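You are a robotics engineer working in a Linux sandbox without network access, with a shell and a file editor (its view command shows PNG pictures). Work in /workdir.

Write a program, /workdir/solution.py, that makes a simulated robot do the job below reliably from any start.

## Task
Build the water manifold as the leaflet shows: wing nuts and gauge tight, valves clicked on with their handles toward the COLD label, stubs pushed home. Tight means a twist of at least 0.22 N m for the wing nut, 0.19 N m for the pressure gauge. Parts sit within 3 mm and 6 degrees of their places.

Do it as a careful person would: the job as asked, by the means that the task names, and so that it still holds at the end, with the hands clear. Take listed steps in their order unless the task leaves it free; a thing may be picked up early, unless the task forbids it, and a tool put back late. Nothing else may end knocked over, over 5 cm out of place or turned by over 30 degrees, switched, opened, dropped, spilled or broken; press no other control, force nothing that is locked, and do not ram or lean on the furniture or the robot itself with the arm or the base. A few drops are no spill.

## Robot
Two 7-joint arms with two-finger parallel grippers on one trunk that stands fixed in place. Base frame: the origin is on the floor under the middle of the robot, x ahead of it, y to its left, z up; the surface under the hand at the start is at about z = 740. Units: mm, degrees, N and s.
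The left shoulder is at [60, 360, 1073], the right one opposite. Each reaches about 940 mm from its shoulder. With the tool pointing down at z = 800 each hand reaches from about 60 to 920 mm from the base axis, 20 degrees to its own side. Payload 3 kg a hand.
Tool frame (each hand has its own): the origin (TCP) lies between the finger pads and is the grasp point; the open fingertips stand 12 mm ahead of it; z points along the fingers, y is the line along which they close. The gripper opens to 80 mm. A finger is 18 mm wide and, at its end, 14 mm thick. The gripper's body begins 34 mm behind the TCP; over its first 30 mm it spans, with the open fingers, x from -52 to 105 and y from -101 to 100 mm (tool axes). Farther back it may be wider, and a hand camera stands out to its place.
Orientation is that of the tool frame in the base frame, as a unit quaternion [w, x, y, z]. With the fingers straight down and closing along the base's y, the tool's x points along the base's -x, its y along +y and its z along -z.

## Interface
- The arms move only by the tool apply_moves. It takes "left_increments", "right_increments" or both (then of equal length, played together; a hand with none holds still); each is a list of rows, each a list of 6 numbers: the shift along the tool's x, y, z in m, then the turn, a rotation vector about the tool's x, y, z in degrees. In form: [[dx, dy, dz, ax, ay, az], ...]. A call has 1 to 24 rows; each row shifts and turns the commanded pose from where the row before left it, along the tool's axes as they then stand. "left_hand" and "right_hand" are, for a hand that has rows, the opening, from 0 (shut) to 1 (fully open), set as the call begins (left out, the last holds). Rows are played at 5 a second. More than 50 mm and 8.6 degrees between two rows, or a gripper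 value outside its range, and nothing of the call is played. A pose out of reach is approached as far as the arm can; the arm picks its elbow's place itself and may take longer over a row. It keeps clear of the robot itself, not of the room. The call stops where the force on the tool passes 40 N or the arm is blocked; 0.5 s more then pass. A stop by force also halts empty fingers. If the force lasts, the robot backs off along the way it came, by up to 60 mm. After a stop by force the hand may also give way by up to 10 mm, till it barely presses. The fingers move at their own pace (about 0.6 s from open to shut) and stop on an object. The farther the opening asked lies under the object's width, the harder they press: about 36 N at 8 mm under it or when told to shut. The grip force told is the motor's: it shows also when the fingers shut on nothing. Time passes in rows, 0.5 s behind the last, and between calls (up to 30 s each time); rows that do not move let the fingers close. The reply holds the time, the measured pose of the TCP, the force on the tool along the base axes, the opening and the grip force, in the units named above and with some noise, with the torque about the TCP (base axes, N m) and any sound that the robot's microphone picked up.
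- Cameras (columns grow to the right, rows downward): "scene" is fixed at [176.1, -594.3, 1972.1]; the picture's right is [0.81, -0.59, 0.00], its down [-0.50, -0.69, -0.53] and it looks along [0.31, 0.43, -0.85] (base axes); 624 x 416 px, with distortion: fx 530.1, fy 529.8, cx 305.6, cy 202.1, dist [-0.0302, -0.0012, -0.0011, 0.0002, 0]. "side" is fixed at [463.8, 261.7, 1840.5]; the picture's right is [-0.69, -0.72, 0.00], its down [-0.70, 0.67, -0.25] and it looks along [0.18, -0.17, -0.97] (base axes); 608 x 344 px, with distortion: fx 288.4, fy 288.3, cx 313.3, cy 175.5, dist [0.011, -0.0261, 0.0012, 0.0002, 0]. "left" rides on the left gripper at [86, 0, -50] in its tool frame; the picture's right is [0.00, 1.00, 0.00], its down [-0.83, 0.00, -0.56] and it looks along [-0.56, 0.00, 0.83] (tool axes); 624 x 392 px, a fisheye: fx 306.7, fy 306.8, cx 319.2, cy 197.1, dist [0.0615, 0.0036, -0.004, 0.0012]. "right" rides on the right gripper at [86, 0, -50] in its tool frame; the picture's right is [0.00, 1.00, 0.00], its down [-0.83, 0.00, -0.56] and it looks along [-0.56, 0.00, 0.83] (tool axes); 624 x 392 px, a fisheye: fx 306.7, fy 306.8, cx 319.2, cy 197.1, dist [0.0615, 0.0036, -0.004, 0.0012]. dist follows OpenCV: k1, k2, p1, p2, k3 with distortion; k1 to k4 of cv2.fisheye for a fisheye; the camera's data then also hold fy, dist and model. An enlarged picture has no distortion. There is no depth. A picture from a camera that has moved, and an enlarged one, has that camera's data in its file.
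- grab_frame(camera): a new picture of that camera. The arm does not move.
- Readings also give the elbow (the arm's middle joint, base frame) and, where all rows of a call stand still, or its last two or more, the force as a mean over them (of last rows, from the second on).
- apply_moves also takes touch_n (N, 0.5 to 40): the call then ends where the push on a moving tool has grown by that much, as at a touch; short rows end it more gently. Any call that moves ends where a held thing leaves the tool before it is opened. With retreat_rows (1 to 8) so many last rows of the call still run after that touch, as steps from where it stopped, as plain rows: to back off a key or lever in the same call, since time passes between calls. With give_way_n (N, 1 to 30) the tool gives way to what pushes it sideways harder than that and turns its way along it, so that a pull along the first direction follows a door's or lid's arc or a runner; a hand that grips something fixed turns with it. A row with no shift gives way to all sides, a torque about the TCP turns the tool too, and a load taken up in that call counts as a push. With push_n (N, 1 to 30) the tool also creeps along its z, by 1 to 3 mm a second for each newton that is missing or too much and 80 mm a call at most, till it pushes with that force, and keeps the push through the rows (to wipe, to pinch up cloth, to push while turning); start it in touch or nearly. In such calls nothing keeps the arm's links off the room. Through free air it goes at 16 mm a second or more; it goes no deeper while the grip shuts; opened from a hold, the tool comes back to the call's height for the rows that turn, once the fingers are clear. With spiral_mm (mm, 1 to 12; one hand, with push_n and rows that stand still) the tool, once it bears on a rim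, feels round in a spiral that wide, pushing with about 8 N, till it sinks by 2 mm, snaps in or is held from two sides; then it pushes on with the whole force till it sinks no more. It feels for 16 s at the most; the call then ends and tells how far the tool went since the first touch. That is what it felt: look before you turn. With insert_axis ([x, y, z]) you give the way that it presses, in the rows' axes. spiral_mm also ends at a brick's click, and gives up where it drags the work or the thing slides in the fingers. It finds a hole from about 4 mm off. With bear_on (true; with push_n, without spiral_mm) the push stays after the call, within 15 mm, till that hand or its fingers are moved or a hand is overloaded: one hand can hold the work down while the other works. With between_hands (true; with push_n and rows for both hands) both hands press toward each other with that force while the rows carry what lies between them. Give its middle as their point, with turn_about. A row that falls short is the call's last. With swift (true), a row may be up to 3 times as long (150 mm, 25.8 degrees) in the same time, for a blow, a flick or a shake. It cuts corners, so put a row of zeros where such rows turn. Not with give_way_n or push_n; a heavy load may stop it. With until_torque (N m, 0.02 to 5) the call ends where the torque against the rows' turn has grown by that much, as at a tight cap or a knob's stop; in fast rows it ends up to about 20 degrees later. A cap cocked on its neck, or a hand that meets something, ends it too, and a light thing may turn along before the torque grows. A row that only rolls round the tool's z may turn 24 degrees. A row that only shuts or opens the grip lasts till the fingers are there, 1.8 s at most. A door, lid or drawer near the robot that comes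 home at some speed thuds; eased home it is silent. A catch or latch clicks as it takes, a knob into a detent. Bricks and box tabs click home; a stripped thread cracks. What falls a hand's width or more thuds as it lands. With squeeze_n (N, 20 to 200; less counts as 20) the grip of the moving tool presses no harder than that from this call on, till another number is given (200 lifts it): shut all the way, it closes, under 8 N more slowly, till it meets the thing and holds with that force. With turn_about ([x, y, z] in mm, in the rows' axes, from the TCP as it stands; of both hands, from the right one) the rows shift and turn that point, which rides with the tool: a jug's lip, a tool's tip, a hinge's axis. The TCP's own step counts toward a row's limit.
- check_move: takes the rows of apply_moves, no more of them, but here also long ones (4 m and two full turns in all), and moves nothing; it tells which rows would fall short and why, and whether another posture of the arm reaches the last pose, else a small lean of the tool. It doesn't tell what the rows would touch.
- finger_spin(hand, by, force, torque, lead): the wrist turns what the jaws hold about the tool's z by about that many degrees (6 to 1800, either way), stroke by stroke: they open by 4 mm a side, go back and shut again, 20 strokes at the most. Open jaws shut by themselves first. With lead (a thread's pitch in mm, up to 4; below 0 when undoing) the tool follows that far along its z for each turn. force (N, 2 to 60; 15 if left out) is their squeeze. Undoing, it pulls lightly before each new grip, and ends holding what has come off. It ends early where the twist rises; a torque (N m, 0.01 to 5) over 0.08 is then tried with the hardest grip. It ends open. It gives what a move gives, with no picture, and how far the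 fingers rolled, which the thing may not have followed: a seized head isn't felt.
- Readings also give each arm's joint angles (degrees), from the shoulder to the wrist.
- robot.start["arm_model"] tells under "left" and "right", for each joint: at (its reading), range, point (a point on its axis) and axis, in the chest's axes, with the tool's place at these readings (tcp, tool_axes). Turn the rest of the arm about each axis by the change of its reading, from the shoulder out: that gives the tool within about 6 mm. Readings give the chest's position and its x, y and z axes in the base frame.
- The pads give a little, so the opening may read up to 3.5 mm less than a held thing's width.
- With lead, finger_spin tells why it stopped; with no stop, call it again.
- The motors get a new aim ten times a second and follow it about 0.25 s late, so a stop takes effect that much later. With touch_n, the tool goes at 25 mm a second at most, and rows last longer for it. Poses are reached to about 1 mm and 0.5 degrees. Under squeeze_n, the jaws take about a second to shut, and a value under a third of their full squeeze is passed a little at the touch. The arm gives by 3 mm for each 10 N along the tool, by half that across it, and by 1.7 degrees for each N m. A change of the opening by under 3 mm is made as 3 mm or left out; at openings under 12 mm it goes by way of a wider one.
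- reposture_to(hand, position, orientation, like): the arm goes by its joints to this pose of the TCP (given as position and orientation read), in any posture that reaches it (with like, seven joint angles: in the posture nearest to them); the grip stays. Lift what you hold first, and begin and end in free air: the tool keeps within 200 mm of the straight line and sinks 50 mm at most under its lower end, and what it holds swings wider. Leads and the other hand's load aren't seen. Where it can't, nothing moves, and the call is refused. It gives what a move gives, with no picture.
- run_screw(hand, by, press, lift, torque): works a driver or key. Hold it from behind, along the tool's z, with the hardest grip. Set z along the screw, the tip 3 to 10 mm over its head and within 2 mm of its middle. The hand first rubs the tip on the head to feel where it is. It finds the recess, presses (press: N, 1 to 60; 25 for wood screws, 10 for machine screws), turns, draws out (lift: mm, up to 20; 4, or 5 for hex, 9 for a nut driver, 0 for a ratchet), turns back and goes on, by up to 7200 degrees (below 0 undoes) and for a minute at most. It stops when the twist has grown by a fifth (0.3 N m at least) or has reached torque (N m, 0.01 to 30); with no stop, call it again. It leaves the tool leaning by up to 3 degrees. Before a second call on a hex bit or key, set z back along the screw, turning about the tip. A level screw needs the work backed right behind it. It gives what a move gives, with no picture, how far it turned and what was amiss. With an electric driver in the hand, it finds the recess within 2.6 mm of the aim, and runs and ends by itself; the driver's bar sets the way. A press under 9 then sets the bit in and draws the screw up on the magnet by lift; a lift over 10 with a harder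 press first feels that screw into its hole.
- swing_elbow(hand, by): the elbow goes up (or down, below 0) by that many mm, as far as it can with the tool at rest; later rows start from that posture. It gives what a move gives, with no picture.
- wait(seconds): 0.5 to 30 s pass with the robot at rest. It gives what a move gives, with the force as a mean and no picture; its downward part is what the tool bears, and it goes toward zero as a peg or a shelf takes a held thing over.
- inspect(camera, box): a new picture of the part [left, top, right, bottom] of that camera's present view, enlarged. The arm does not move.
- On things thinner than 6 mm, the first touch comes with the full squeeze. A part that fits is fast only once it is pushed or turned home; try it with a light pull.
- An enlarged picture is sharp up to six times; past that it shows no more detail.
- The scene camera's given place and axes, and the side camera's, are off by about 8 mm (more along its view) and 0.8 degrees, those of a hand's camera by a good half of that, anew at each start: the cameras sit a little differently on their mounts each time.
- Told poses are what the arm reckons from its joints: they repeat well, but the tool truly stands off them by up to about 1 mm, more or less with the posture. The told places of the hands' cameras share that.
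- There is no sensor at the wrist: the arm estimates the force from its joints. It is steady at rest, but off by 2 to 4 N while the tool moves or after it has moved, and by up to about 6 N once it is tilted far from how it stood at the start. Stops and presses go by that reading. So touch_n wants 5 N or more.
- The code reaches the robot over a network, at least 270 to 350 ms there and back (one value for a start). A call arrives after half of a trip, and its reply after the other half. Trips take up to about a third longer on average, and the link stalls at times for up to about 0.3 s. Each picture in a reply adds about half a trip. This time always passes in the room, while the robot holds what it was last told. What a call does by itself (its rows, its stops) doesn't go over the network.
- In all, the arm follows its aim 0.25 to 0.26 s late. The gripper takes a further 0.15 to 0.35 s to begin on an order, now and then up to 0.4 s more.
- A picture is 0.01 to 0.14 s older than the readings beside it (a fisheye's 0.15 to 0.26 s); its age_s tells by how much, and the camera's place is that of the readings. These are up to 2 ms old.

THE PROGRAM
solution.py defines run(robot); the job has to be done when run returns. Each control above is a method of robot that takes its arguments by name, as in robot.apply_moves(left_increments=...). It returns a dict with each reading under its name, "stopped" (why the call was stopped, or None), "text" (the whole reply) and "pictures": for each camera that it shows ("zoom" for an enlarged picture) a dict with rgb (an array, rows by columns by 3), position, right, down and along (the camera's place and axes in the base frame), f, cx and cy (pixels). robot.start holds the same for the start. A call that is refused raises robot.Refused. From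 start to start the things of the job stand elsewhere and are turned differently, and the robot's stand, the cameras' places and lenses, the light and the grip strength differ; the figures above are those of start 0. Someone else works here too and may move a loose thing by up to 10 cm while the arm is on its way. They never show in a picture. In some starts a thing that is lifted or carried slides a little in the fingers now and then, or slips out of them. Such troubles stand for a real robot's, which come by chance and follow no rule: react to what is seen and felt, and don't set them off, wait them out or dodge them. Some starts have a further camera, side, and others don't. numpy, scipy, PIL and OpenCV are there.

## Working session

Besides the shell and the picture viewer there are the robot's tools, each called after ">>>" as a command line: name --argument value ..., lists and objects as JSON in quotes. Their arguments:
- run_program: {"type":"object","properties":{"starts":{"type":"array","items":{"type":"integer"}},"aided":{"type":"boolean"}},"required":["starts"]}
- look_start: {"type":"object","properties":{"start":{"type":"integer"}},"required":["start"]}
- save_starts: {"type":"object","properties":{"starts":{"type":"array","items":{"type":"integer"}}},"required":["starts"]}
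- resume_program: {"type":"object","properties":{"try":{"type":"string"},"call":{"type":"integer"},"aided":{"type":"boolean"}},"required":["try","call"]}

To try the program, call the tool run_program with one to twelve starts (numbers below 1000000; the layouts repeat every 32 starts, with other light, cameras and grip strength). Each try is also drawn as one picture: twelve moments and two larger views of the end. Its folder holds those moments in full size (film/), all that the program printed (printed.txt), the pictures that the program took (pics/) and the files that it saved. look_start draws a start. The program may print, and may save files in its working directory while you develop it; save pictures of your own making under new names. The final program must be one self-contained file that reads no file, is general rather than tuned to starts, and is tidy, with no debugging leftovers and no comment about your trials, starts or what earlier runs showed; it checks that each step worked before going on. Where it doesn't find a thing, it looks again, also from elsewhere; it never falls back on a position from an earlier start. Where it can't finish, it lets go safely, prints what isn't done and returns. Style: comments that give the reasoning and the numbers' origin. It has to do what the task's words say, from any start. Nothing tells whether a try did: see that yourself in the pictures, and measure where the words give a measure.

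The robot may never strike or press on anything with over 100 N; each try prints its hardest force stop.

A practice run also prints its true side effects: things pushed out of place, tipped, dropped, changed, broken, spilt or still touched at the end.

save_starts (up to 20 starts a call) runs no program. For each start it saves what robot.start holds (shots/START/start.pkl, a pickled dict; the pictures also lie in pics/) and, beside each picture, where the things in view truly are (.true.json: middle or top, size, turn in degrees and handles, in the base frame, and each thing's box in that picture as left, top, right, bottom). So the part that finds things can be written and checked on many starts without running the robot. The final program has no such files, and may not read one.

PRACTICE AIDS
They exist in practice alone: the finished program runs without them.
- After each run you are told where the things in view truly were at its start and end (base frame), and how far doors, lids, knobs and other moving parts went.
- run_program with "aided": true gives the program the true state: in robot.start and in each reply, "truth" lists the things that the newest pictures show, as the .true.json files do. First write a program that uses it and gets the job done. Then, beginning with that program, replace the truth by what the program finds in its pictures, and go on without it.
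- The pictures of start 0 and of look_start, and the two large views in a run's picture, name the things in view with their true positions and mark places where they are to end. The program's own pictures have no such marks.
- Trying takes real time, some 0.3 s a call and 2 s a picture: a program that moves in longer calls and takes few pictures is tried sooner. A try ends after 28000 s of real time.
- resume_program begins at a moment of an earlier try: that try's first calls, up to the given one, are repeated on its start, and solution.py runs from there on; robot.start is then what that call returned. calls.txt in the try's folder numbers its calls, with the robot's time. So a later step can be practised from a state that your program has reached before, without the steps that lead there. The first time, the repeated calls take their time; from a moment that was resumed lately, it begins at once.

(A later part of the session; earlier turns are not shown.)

```bash
cd /workdir && cat src/a_geo.py src/b_shape.py src/c_parts.py
```

```text
import contextlib
import itertools

import cv2
import numpy as np
from scipy.spatial import ConvexHull, cKDTree
from scipy.spatial.transform import Rotation as Rot


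# ---------------------------------------------------------------------------------------------
# Poses: 4 x 4 matrices in mm, singly or in stacks
# ---------------------------------------------------------------------------------------------

def pose(R=np.eye(3), p=(0, 0, 0)):
    R, p = np.asarray(R, float), np.asarray(p, float)
    T = np.zeros(np.broadcast_shapes(R.shape[:-2], p.shape[:-1]) + (4, 4))
    T[..., :3, :3], T[..., :3, 3], T[..., 3, 3] = R, p, 1
    return T


def shift(x=0, y=0, z=0):
    return pose(p=np.stack(np.broadcast_arrays(x, y, z), -1))


def turn(axis, degrees):
    vector = np.multiply.outer(np.radians(degrees), np.eye(3)['xyz'.index(axis)])
    return pose(Rot.from_rotvec(vector).as_matrix())


def inv(T):
    R = np.swapaxes(T[..., :3, :3], -1, -2)
    return pose(R, -(R @ T[..., :3, 3:])[..., 0])


def apply(T, points):
    points = np.asarray(points, float)
    if points.ndim == 1:
        return T[..., :3, :3] @ points + T[..., :3, 3]
    return points @ np.swapaxes(T[..., :3, :3], -1, -2) + T[..., None, :3, 3]


def nudge(T, step):
    """T shifted by step[:3] and turned about its own origin by the rotation vector step[3:]."""
    step = np.asarray(step, float)
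    return pose(Rot.from_rotvec(step[..., 3:]).as_matrix() @ T[..., :3, :3],
                T[..., :3, 3] + step[..., :3])


def offset(A, B):
    """The step with which nudge takes A to B."""
    R = B[..., :3, :3] @ np.swapaxes(A[..., :3, :3], -1, -2)
    return np.concatenate([B[..., :3, 3] - A[..., :3, 3], Rot.from_matrix(R).as_rotvec()], -1)


def norm(v):
    return np.linalg.norm(v, axis=-1)


def unit(v):
    return v / np.maximum(norm(v), 1e-12)[..., None]


def angle(a, b):
    return np.degrees(np.arccos(np.clip((unit(a) * unit(b)).sum(-1), -1, 1)))


def heading(v):
    return np.degrees(np.arctan2(v[..., 1], v[..., 0]))


def wrap(degrees):
    return (degrees + 180) % 360 - 180


def ramp(value, low, high):
    return np.clip((value - low) / (high - low), 0, 1)


UP = np.array([0., 0, 1])
DOWN = turn('y', 180)       # the tool pointing down, its camera toward the robot


# ---------------------------------------------------------------------------------------------
# Shapes: every thing is a set of convex pieces, each in one colour
# ---------------------------------------------------------------------------------------------

WOOD, BRASS, RED, BLUE, BLACK, GREY, SEAM, UNSURE = range(8)


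def box(x, y, z):
    """Corners of a box; a single number stands for a half width."""
    return np.array(list(itertools.product(*[(-s, s) if np.isscalar(s) else s for s in (x, y, z)])),
                    float)


def lathe(*profile, sides=32):
    """Corners of a round or many-sided piece about z, from (radius, height) pairs."""
    a = np.arange(sides) * 2 * np.pi / sides
    return np.vstack([np.c_[r * np.cos(a), r * np.sin(a), np.full(sides, z)] for r, z in profile])


def prism(axis, span, *outline):
    """Corners of an outline drawn out along one axis."""
    return np.vstack([np.insert(np.array(outline, float), 'xyz'.index(axis), s, 1) for s in span])


class Shape:
    """Points along the edges and on the skin of a set of (corners, colour) pieces."""

    def __init__(self, pieces, spacing):
        self.pieces = pieces
        self.hulls = [ConvexHull(corners) for corners, _ in pieces]
        planes = [np.unique(hull.equations.round(6), axis=0) for hull in self.hulls]
        self.first = np.cumsum([0] + [len(p) for p in planes[:-1]])
        self.planes = np.vstack(planes)
        self.corners = np.vstack([corners for corners, _ in pieces])
        self.middle = (self.corners.min(0) + self.corners.max(0)) / 2
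        self.radius = norm(self.corners - self.middle).max()
        self.spacing = spacing
        edges, skin = [], []
        for hull, (_, colour) in zip(self.hulls, pieces):
            edges += self._edges(hull, colour)
            skin += self._skin(hull, colour)
        edges, skin = np.vstack(edges), np.vstack(skin)
        edges = edges[self.distance(edges[:, :3]) > -0.15]
        skin = skin[self.distance(skin[:, :3] + 0.05 * skin[:, 3:6]) > 0]
        self.edge, self.tangent, self.side_a, self.side_b, rest = np.split(edges, [3, 6, 9, 12], 1)
        self.length, self.edge_colour = rest[:, 0], rest[:, 1].astype(int)
        self.sharp = angle(self.side_a, self.side_b) > 25
        skin = skin[np.random.default_rng(0).permutation(len(skin))]
        self.skin, self.normal, self.colour = skin[:, :3], skin[:, 3:6], skin[:, 6].astype(int)

    def _edges(self, hull, colour):
        rows, normals = [], hull.equations[:, :3]
        for i, neighbours in enumerate(hull.neighbors):
            for k, j in enumerate(neighbours):
                if j > i and normals[i] @ normals[j] < 0.9999:
                    a, b = hull.points[np.delete(hull.simplices[i], k)]
                    n = int(np.ceil(norm(b - a) / self.spacing))
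                    rest = np.r_[unit(b - a), normals[i], normals[j], norm(b - a) / n, colour]
                    along = (np.arange(n)[:, None] + 0.5) / n
                    rows.append(np.c_[a + along * (b - a), np.tile(rest, (n, 1))])
        return rows

    def _skin(self, hull, colour):
        rng = np.random.default_rng(0)
        a, b, c = hull.points[hull.simplices].transpose(1, 0, 2)
        area = np.cumsum(norm(np.cross(b - a, c - a))) / 2
        marks = np.arange(0.5, max(1, area[-1] / self.spacing ** 2)) * self.spacing ** 2
        face = np.minimum(np.searchsorted(area, marks), len(area) - 1)
        w = rng.dirichlet([1, 1, 1], len(face))
        points = w[:, :1] * a[face] + w[:, 1:2] * b[face] + w[:, 2:] * c[face]
        return [np.c_[points, hull.equations[face, :3], np.full(len(face), colour)]]

    def distance(self, points):
        """Roughly how far points lie outside the shape; below 0 inside."""
        heights = points @ self.planes[:, :3].T + self.planes[:, 3]
        return np.maximum.reduceat(heights, self.first, 1).min(1)

    def hides(self, points, eye, swell=-0.2):
        """Which lines from the points to the eye pass through a piece."""
        heights = points @ self.planes[:, :3].T + self.planes[:, 3] - swell
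        rates = (eye - points) @ self.planes[:, :3].T
        crossing = -heights / np.where(np.abs(rates) < 1e-9, 1e-9, rates)
        enter = np.maximum.reduceat(np.where(rates < 0, crossing, 0), self.first, 1)
        leave = np.minimum.reduceat(np.where(rates >= 0, crossing, 1), self.first, 1)
        return (np.maximum(enter, 0) < np.minimum(leave, 1)).any(1)

    def outline(self, eye):
        """The edge points that face an eye, and which of them lie on a piece's rim."""
        a = ((eye - self.edge) * self.side_a).sum(1) > 0
        b = ((eye - self.edge) * self.side_b).sum(1) > 0
        facing = np.flatnonzero((a != b) | (a & b & self.sharp))
        return facing, (a != b)[facing]
# ---------------------------------------------------------------------------------------------
# The parts, as measured in close pictures (mm). Each stands upright on z = 0 of its own frame.
# ---------------------------------------------------------------------------------------------

# On the board, x points to the inlets and y to the HOT label.
LANE, STUD, CRADLE_FLOOR, STUD_TOP = 42, 122, 24, 71
BAR, PORT_TOP = 28, 42                  # a manifold's square body and the top of its ports
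PORTS = {BLUE: (-75, -25, 25), RED: (-50, 50)}
GAUGE_PORT = 79


def mouth(radius, z, outward):
    """The rim of a hole, as a wafer that only lends its edge to the fit."""
    return lathe((radius, z), (radius, z + 0.25 * outward)), UNSURE


def board_shape():
    pieces = [(box(170, 85, (0, 18)), WOOD),
              (box(24.7, (-81, -67.3), (18, 18.3)), BLUE), (box(24.7, (67.3, 81), (18, 18.3)), RED)]
    wall = prism('x', (102, 138), (14.6, 24), (14.6, 32), (17.5, 36), (21, 36), (21, 24))
    stop = prism('y', (-14, 14), (140.3, 24), (140.3, 25.7), (143, 29), (147, 29), (147, 24))
    for end in ([1, 1, 1], [-1, 1, 1]):
        pieces.append((box((102, 147), 70, (18, CRADLE_FLOOR)) * end, BLACK))
        pieces.append(((lathe((4, 24), (4, 70), (3, STUD_TOP)) + [STUD, 0, 0]) * end, UNSURE))
        pieces += [((corners + [0, y, 0]) * end, BLACK)
                   for y in (LANE, -LANE) for corners in (wall, wall * [1, -1, 1], stop)]
    return Shape(pieces, 5)


def manifold_shape(colour):
    """The inlet is at the +x end."""
    section = [(y * a, 14 + z * b) for a, b in ((14, 12.7), (12.7, 14)) for y in (1, -1) for z in (1, -1)]
    lengthwise = shift(z=14) @ turn('y', 90)
    port = lambda x, r: (lathe((r, 27), (r, PORT_TOP - 1.4), (r - 1.4, PORT_TOP)) + [x, 0, 0], BRASS)
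    return Shape([(box((98.7, 140), 14.1, (0, BAR)), colour), (box((-140, -94.7), 14.1, (0, BAR)), colour),
                  (prism('x', (-94.7, 98.7), *section), GREY), (box((-94.7, 98.7), 14.1, (9, 19)), colour),
                  (apply(lengthwise, lathe((9.5, 140), (9.5, 149.5), sides=6)), BRASS),
                  (apply(lengthwise, lathe((7.5, 149.5), (7.5, 163), (6.5, 164))), BRASS)]
                 + [port(x, 6.2) for x in PORTS[colour]] + [port(GAUGE_PORT, 6)] * (colour == BLUE), 3.5)


def strap_shape():
    """Its length lies along y; the legs are bevelled to slip over the manifolds."""
    leg = prism('x', (-12, 12), (56.7, 11), (61, 11), (61, 0), (60, 0), (56.7, 4))
    return Shape([(box(12, 61, (11, 16)), GREY), (leg, GREY), (leg * [1, -1, 1], GREY),
                  mouth(4.8, 16, 1)], 2.5)


def stub_shape(colour):
    return Shape([(lathe((6.5, 0), (7.8, 1.5), (7.8, 88.5), (6.5, 90)), colour),
                  mouth(5.5, 90, 1), mouth(5.5, 0, -1)], 2.5)


def valve_shape(colour):
    """The narrow bore is below, the wide one above, and the handle on the -y side."""
    stem = apply(shift(z=26) @ turn('x', 90), lathe((3.3, 10), (3.3, 18), sides=16))
    belly = lathe((11.5, 15), (12.4, 20), (12.7, 26), (12.4, 31), (12, 36))
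    return Shape([(lathe((11.5, 0), (11.5, 15)), BRASS), (belly, BRASS), (lathe((12, 36), (12, 56)), BRASS),
                  (stem, BRASS), (box(3.8, (-23.8, -18), (12.7, 39.3)), colour),
                  mouth(6.5, 0, -1), mouth(8.2, 56, 1)], 2)


def nut_shape():
    wing = prism('y', (-2, 2), (7.5, 2), (12, 2), (21.8, 12.5), (21.8, 22), (13, 22), (7.5, 11))
    return Shape([(lathe((8.9, 0), (8.9, 11)), GREY), (wing, GREY), (wing * [-1, 1, 1], GREY),
                  mouth(4.3, 11, 1), mouth(4.8, 0, -1)], 1.5)


def gauge_shape():
    return Shape([(lathe((10.5, 0), (10.5, 13)), BRASS), (lathe((10, 13), (10, 30)), BRASS),
                  (lathe((22, 30), (25, 33), (25, 51), (24, 52)), BLACK),
                  (lathe((23.4, 52), (23.4, 52.3)), GREY), mouth(7, 0, -1)], 2.5)


def peg_board_shape(x, y, *pegs):
    return Shape([(box(x, y, (0, 9.7)), WOOD)]
                 + [(lathe((5, 9.7), (5, 20), sides=16) + [*at, 0], WOOD) for at in pegs], 3)


def rack_shape():
    return Shape([(box(112, 25, (0, 33)), WOOD)], 4)


def leaflet_shape():
    """A tent card whose face leans back by 20 degrees."""
    return Shape([(prism('y', (-214, 214), (-100, 0), (12, 310), (-94, 0)), GREY),
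                  (prism('y', (-214, 214), (-94, 0), (12, 310), (96, 0)), UNSURE)], 10)
```

```bash
cd /workdir && cat src/d_vision.py src/e_things.py
```

```text
# ---------------------------------------------------------------------------------------------
# Seeing: a coarse search by colour, then a fit of the shape's edges to the pictures
# ---------------------------------------------------------------------------------------------

# The hand camera's nominal place in the tool frame.
CAMERA = pose(np.transpose([[0, 1, 0], [-0.827, 0, -0.5622], [-0.5622, 0, 0.827]]), [86.3, 0, -51])


def tints(rgb):
    """Red over green, green over blue and brightness, as logarithms: light only adds to them."""
    logs = np.log(cv2.GaussianBlur(rgb.astype(np.float32), (0, 0), 0.8) + 8)
    return logs[..., 0] - logs[..., 1], logs[..., 1] - logs[..., 2], logs.mean(2)


def sample(image, uv):
    uv = uv.astype(np.float32)
    return cv2.remap(image, uv[..., 0], uv[..., 1], cv2.INTER_LINEAR)


class View:
    """One enlarged picture of a hand camera; these have no distortion."""

    def __init__(self, picture, arm):
        self.arm = arm
        self.told = pose(np.transpose([picture['right'], picture['down'], picture['along']]),
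                         picture['position'])
        self.f, self.centre = picture['f'], np.array([picture['cx'], picture['cy']])
        self.slack = np.zeros(3)        # how far the arm truly stood off its told pose
        self.rgb = picture['rgb']
        smooth = cv2.GaussianBlur(self.rgb.astype(np.float32), (0, 0), 0.9)
        self.slopes = [cv2.Sobel(smooth, -1, *d) / 8 for d in ((1, 0), (0, 1))]
        self.opening = arm.opening
        self.cover_fingers()
        self.maps = self._classify()

    def cover_fingers(self):
        self.free = np.zeros(self.rgb.shape[:2], np.float32)
        self.free[3:-3, 3:-3] = 1
        for corners in finger_corners(self.opening):
            self.paint(self.free, apply(self.tool, corners), 0, int(1.5 + self.f / 60))

    @property
    def camera(self):
        return shift(*self.slack) @ self.told @ self.arm.mount

    @property
    def tool(self):
        return shift(*self.slack) @ self.told @ inv(CAMERA)

    def _classify(self):
        """How much each pixel looks like each colour. The bench's wood is the reference, which
        takes out the camera's cast and exposure; the ramps lie midway between the colours."""
        red, yellow, light = tints(self.rgb)
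        if self.arm.wood is None:
            self.arm.wood = np.median(red[self.free > 0]), np.median(yellow[self.free > 0])
        red, yellow = red - self.arm.wood[0], yellow - self.arm.wood[1]
        woody = (np.abs(red) < 0.07) & (np.abs(yellow) < 0.12) & (light > 4.2)
        light = light - (np.median(light[woody]) if woody.sum() > 2000 else 5.05)
        maps = np.zeros((8,) + light.shape, np.float32)
        maps[RED] = ramp(red, 0.3, 0.55)
        maps[BLUE] = ramp(-yellow, 0.33, 0.5) * ramp(-red, 0.1, 0.25)
        maps[BRASS] = ramp(yellow + 0.55 * np.maximum(light, -1.1), 0.15, 0.4) * (1 - maps[RED])
        plain = 1 - maps[[RED, BLUE, BRASS]].max(0)
        maps[BLACK] = ramp(-light - 0.7 * np.maximum(yellow, -0.2), 0.55, 0.85) * plain
        maps[BLACK] *= 1 - ramp(yellow + 0.5 * light, -0.35, -0.15)
        # Wood grows more colourful in the shade, so there a smaller lack of colour means grey.
        maps[GREY] = ramp(-red - yellow - 0.22 * np.clip(light, -0.8, 0), 0.1, 0.2) * plain * (1 - maps[BLACK])
        maps[WOOD] = plain * (1 - maps[BLACK]) * (1 - maps[GREY])
        # Wood on wood shows only by a seam of shadow.
        steep = np.hypot(*[np.abs(s).mean(2) for s in self.slopes])
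        pure = cv2.erode(plain * (1 - maps[GREY]), np.ones((5, 5)))
        maps[SEAM] = cv2.GaussianBlur(cv2.dilate(ramp(steep, 3, 10) * pure, np.ones((3, 3))), (0, 0), 1)
        return maps

    def project(self, points):
        local = apply(inv(self.camera), points)
        depth = np.maximum(local[..., 2], 1)
        return self.f * local[..., :2] / depth[..., None] + self.centre, depth

    def paint(self, image, corners, value, grow=0):
        uv = np.clip(self.project(corners)[0], -9000, 9000).round().astype(np.int32)
        rim = cv2.convexHull(uv)
        cv2.fillConvexPoly(image, rim, value)
        if grow:
            cv2.polylines(image, [rim], True, value, 2 * grow + 1)

    def shows(self, point, radius=0):
        uv, depth = self.project(point)
        margin = radius * self.f / depth
        return depth > 30 and (uv > -margin).all() and (uv < self.rgb.shape[1::-1] + margin).all()


def sight_fingers(views):
    """A first measure of where a camera sits, good to 1 mm: the two black patches that stay put
    in like views from several places are the open fingertips."""
    view = views[0]
    dark = np.uint8(np.median([v.maps[BLACK] for v in views], 0) > 0.5)
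    dark = cv2.morphologyEx(dark, cv2.MORPH_OPEN, np.ones((9, 9)))
    _, _, sizes, middles = cv2.connectedComponentsWithStats(dark)
    middles = middles[1 + np.argsort(-sizes[1:, cv2.CC_STAT_AREA])[:2]]
    rays = np.c_[(middles[np.argsort(middles[:, 0])] - view.centre) / view.f, np.ones(len(middles))]
    tips = apply(inv(CAMERA), [[-1.6, -46, 2.3], [-1.6, 46, 2.3]])
    if len(rays) == 2:
        place = tips.mean(0) - rays.mean(0) * norm(tips[1] - tips[0]) / norm(rays[1] - rays[0])
        if norm(place) < 25:
            view.arm.mount = shift(*place)
    for view in views:
        view.cover_fingers()


def in_sight(points, thing, view, others):
    """Which points of a thing are in the picture, hidden by no finger, no other thing and not by itself."""
    eye = view.camera[:3, 3]
    spread = lambda t: np.degrees(np.arcsin(min(1, t.shape.radius / norm(t.middle - eye))))
    seen = sample(view.free, view.project(points)[0][None])[0] > 0.99
    for other in dict.fromkeys([thing, *others]):
        if angle(other.middle - eye, thing.middle - eye) < spread(other) + spread(thing):
            into, swell = inv(other.T), -0.2 if other is thing else 0.3
            seen[seen] = ~other.shape.hides(apply(into, points[seen]), apply(into, eye), swell)
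    return seen


class EdgeSearch:
    """The edges of the picture that lie across a thing's outline, within reach mm of it.
    J tells how the outline moves in the picture as the thing shifts, and turns about the pivot."""

    def __init__(self, thing, view, others, reach, pivot):
        shape, camera = thing.shape, view.camera
        seen, rim = shape.outline(apply(inv(thing.T), camera[:3, 3]))
        points = apply(thing.T, shape.edge[seen])
        uv, depth = view.project(points)
        keep = in_sight(points, thing, view, others) if len(seen) else np.zeros(0, bool)
        self.count = keep.sum()
        if not self.count:
            return
        seen, rim, points, uv, depth = seen[keep], rim[keep], points[keep], uv[keep], depth[keep]
        R = thing.T[:3, :3]
        along = view.project(points + shape.tangent[seen] @ R.T)[0] - uv
        across = unit(along)[:, ::-1] * [1, -1]
        outward = view.project(points + (shape.side_a + shape.side_b)[seen] @ R.T)[0] - uv
        across *= np.where((outward * across).sum(1) < 0, -1, 1)[:, None]
        self.scale = view.f / np.median(depth)
        # Each sample counts by the length of edge that it stands for.
        self.weight = np.minimum(norm(along) * shape.length[seen] / 4, 1.5)
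        self.points = points
        # The shift of an edge in the picture for a shift of its point in the room.
        self.rate = np.c_[across * view.f, -((uv - view.centre) * across).sum(1)] / depth[:, None]
        self.rate = self.rate @ camera[:3, :3].T

        self.span = int(max(reach * self.scale, 3)) + 2
        steps = np.arange(-self.span, self.span + 1)
        line = uv[:, None] + steps[:, None] * across[:, None]
        gx, gy = (sample(s, line) for s in view.slopes)
        nx, ny = across.T[:, :, None, None]
        steep = norm(gx * nx + gy * ny)
        left, mid, right = steep[:, :-2], steep[:, 1:-1], steep[:, 2:]
        strength = np.maximum(mid - norm(gx * ny - gy * nx)[:, 1:-1] - 1, 0)
        strength *= (mid >= left) & (mid > right) & (sample(view.free, line)[:, 1:-1] > 0.99)
        where = steps[1:-1] + 0.5 * (left - right) / np.minimum(left - 2 * mid + right, -1e-6)
        merit = strength / (strength + 4)
        # On a rim the true edge has the piece's own colour inside and another outside.
        # A search that reaches far would meet too many other edges, so it takes only these.
        colours, doubt = shape.edge_colour[seen], 0.45 * (reach < 9)
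        belief = np.full_like(merit, float(reach < 9))
        for colour in set(colours[rim]) - {WOOD, UNSURE}:
            rows = rim & (colours == colour)
            out = 2 * across[rows, None]
            inner, outer = (sample(view.maps[colour], line[rows, 1:-1] + s) for s in (-out, out))
            belief[rows] = doubt + (1 - doubt) * ramp(inner - outer, 0, 0.5)
        merit *= belief
        best = np.argsort(-merit, 1)[:, :5]
        self.where, self.merit, strength = (np.take_along_axis(a, best, 1) for a in (where, merit, strength))
        self.strong = strength / (strength + 1.5)
        self.J = np.c_[self.rate, np.cross(points - pivot, self.rate)]

    def match(self, moved, width):
        """For each sample, once moved by so many pixels: its edge, and how much to trust it."""
        trust = self.merit / (1 + ((self.where - moved[..., None]) / width) ** 2) ** 2
        best = trust.argmax(-1)
        return self.where[np.arange(self.count), best], trust.max(-1) * self.weight

    def support(self):
        """How much of the outline lies on an edge, and how much outline there is."""
        near = np.exp(-(self.where / (0.9 + 0.25 * self.scale)) ** 2)
        return ((self.strong * near).max(1) * self.weight).sum(), self.weight.sum()


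def searches_for(thing, views, others, reach):
    parts = [thing, *thing.riders]
    found = [(view, EdgeSearch(part, view, [*parts, *others], reach, thing.middle))
             for part in parts for view in views if view.shows(part.middle, part.shape.radius)]
    return [(view, s) for view, s in found if s.count]


def snap(thing, views, others, reach):
    """Moves the thing to the best of many short fits. One alone may catch on a parallel edge."""
    searches = [s for _, s in searches_for(thing, views, others, reach)]
    # The starts are spread so that the outline moves by about half the reach in each of them.
    motion = np.vstack([s.J / s.scale for s in searches] + [np.zeros((1, 6))])
    narrowness = np.diag(thing.give ** -2) + motion.T @ motion / len(motion) / (reach / 3) ** 2
    steps = np.random.default_rng(0).normal(size=(40, 6)) @ np.linalg.inv(np.linalg.cholesky(narrowness))
    steps *= np.linspace(0, 1.2, 40)[:, None]
    for narrowing in (0.3, 0.3, 0.2, 0.2, 0.12, 0.12, 0.06):
        H, g = np.tile(np.diag(thing.give ** -2), (len(steps), 1, 1)), np.zeros_like(steps)
        score = -((steps / thing.give) ** 2).sum(1) / 2
        for s in searches:
            width = max(narrowing * reach * s.scale, 1.5)
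            target, trust = s.match(steps @ s.J.T, width)
            weighted = s.J.T * trust[:, None] / max(1.5, width / 2) ** 2
            H += weighted @ s.J
            g += (weighted @ target[..., None])[..., 0]
            score += trust.sum(1)
        steps = np.linalg.solve(H, g[..., None])[..., 0]
    thing.budge(steps[score.argmax()])


def fit(things, views, others=(), reaches=(2, 1), slack=0.5, calibrate=False):
    """Moves the things till their outlines lie on the edges in all views (Gauss-Newton).

    A thing's give says how far it may leave its pose. Each view may be off by slack mm, the arm's
    own error; with calibrate, the cameras' mounts are found as well."""
    arms = list(dict.fromkeys(view.arm for view in views)) if calibrate else []
    slacks, mounts = 6 * len(things), 6 * len(things) + 3 * len(views)
    prior = np.concatenate([thing.give for thing in things] + [np.full(3 * len(views), slack)]
                           + [[1, 1, 1, 0.01, 0.01, 0.01]] * len(arms)) ** -2.0
    drift = np.zeros(len(prior))
    drift[slacks:mounts] = np.ravel([view.slack for view in views])
    for reach in reaches:
        terms = []
        for i, thing in enumerate(things):
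            for view, s in searches_for(thing, views, [*things, *others], reach):
                index = [6 * i + np.arange(6), slacks + 3 * views.index(view) + np.arange(3)]
                J = [s.J, -s.rate]
                if calibrate:
                    index.append(mounts + 6 * arms.index(view.arm) + np.arange(6))
                    lever = np.cross(s.points - view.camera[:3, 3], s.rate)
                    J += [-s.rate @ view.told[:3, :3], -lever @ view.told[:3, :3]]
                terms.append((s, np.concatenate(index), np.hstack(J)))
        step = np.zeros(len(prior))
        for narrowing in (0.6, 0.6, 0.45, 0.45, 0.3, 0.3):
            H, g = np.diag(prior), -prior * drift
            for s, index, J in terms:
                width = max(narrowing * reach * s.scale, 1.3)
                target, trust = s.match(J @ step[index], width)
                # Neighbouring samples share their errors, so each counts as 1.5 px uncertain.
                weighted = J.T * trust / max(1.5, width / 2) ** 2
                H[np.ix_(index, index)] += weighted @ J
                g[index] += weighted @ target
            step = np.linalg.solve(H, g)
        drift += step
        for i, thing in enumerate(things):
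            thing.budge(step[6 * i:6 * i + 6])
        for j, view in enumerate(views):
            view.slack = view.slack + step[slacks + 3 * j:slacks + 3 * j + 3]
        for k, arm in enumerate(arms):
            arm.mount = nudge(arm.mount, step[mounts + 6 * k:mounts + 6 * k + 6])


def edge_score(thing, views, others=()):
    """The share of the thing's visible outline that lies on edges in the pictures."""
    hit, length = sum((s.support() for _, s in searches_for(thing, views, others, 0.5)), np.array([0, 10]))
    return hit / length


# ---------------------------------------------------------------------------------------------
# Kinds of things: how they can lie, and where the fingers can pinch them
# ---------------------------------------------------------------------------------------------

TABLE = 740
ROUND = range(0, 360, 15)


class Pinch:
    """A point between two faces that lie width apart along the y of frame. A round one can be
    pinched from any side about the frame's z. The cost says how little it is liked."""

    def __init__(self, frame, width, cost=0, sides=(0, 180)):
        self.frame, self.width, self.cost, self.sides = frame, width, cost, sides


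class Kind:
    """rests: how it lies on a level top; leans: how else it is found, propped on something;
    lifts: how far above the bench. twins: the turns about its z after which it looks the same;
    doubles: the moves after which it nearly does."""

    def __init__(self, name, shape, count=1, rests=(np.eye(4),), pinches=(), leans=(), lifts=(0,),
                 twins=(0,), doubles=()):
        self.name, self.shape, self.count, self.pinches, self.lifts = name, shape, count, pinches, lifts
        self.twins, self.doubles = turn('z', twins), doubles
        self.round = twins is ROUND
        self.rests, self.leans = ([self.grounded(R @ shift(*-shape.middle), 0) for R in turns]
                                  for turns in (rests, leans))

    def grounded(self, T, level):
        return shift(z=level - apply(T, self.shape.corners)[..., 2].min(-1)) @ T


def manifold_kind(name, colour):
    bar = [Pinch(shift(x, 0, 14) @ turn('x', roll), BAR, abs(x) / 40)
           for x in (0, -25, 25, -50, 50) for roll in (0, 90)]
    ports = [Pinch(shift(x, 0, 35) @ turn('z', 90), 12.4, 2 + abs(x) / 40) for x in PORTS[colour]]
    return Kind(name, manifold_shape(colour), 1, turn('x', [0, 90, -90]), bar + ports,
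                doubles=[turn('z', 180)])


def valve_kind(name, colour):
    # Lying, it rolls till the handle touches, 107 degrees from the top, unless something stops it.
    lying = lambda roll, pitch=2: turn('y', pitch) @ turn('x', roll) @ turn('y', 90) @ turn('z', -90)
    body = [Pinch(shift(z=z), 24, cost, ROUND)
            for z, cost in ((3, 1), (8, 1), (28, 0.5), (48, 0), (52, 0.3), (55, 0.7))]
    ends = Pinch(shift(z=28) @ turn('x', 90), 56, 1.5)
    leans = [lying(roll) for roll in (165, 70, 10)] + [lying(roll, pitch) for roll in (120, 80) for pitch in (14, -14)]
    return Kind(name, valve_shape(colour), len(PORTS[colour]), [np.eye(4), lying(107), lying(-107)],
                body + [ends], leans, (0, 10), doubles=[shift(z=56) @ turn('y', 180)])


def stub_kind(name, colour):
    return Kind(name, stub_shape(colour), len(PORTS[colour]), turn('y', [0, 90]),
                [Pinch(shift(z=z), 15.6, cost, ROUND) for z, cost in ((8, 0), (45, 1), (82, 0))],
                lifts=(0, 8), twins=ROUND)


BOARD = Kind('board', board_shape())
MANIFOLD = {BLUE: manifold_kind('cold manifold', BLUE), RED: manifold_kind('hot manifold', RED)}
VALVE = {BLUE: valve_kind('blue valve', BLUE), RED: valve_kind('red valve', RED)}
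STUB = {BLUE: stub_kind('blue stub', BLUE), RED: stub_kind('red stub', RED)}
STRAP = Kind('strap', strap_shape(), 2, turn('y', [0, 90, 180]),
             [Pinch(shift(0, y, 13.5) @ turn('z', 90), 24, abs(y) / 40) for y in (0, -20, 20, -40, 40)],
             twins=(0, 180))
NUT = Kind('wing nut', nut_shape(), 2, turn('x', [0, 90, 180]),
           [Pinch(shift(z=8), 17.8), Pinch(shift(z=17) @ turn('z', 90), 43.6, 0.5),
            Pinch(shift(z=5.5) @ turn('x', 90), 11, 2)], twins=(0, 180))
GAUGE = Kind('gauge', gauge_shape(), 1, turn('y', [0, 180, 66, 90]),
             [Pinch(shift(z=43), 50, 0, ROUND), Pinch(shift(z=7), 21, 1, ROUND),
              Pinch(shift(z=18), 20, 1, ROUND)], turn('y', [155, 20]), (0, 10), ROUND)
LEAFLET = Kind('leaflet', leaflet_shape())
RACK = Kind('rack', rack_shape())
PEG_BOARD = Kind('peg board', peg_board_shape(110, 50, (-80, 26), (0, 26), (80, 26), (-40, -26), (40, -26)))
STAND = Kind('gauge stand', peg_board_shape(30, 30, (0, 0)), twins=(0, 90, 180, 270))

# How far a thing may be from where it is believed to be: mm along, and radians about, the base axes.
LOOSE = np.array([10, 10, 6, 0.4, 0.4, 0.4])
FLAT = np.array([10, 10, 0.3, 0.002, 0.002, 0.3])


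class Thing:
    def __init__(self, kind, T, give=LOOSE):
        self.kind, self.shape, self.T, self.give = kind, kind.shape, T, give
        self.riders = []        # the things fitted to it, which move with it

    @property
    def middle(self):
        return apply(self.T, self.shape.middle)

    def put(self, T):
        move = T @ inv(self.T)
        for rider in self.riders:
            rider.T = move @ rider.T
        self.T = T

    def budge(self, step):
        self.put(nudge(self.T @ shift(*self.shape.middle), step) @ shift(*-self.shape.middle))

    def copy(self, T, give):
        twin = Thing(self.kind, self.T, give)
        twin.riders = [Thing(rider.kind, rider.T) for rider in self.riders]
        twin.put(T)
        return twin
```

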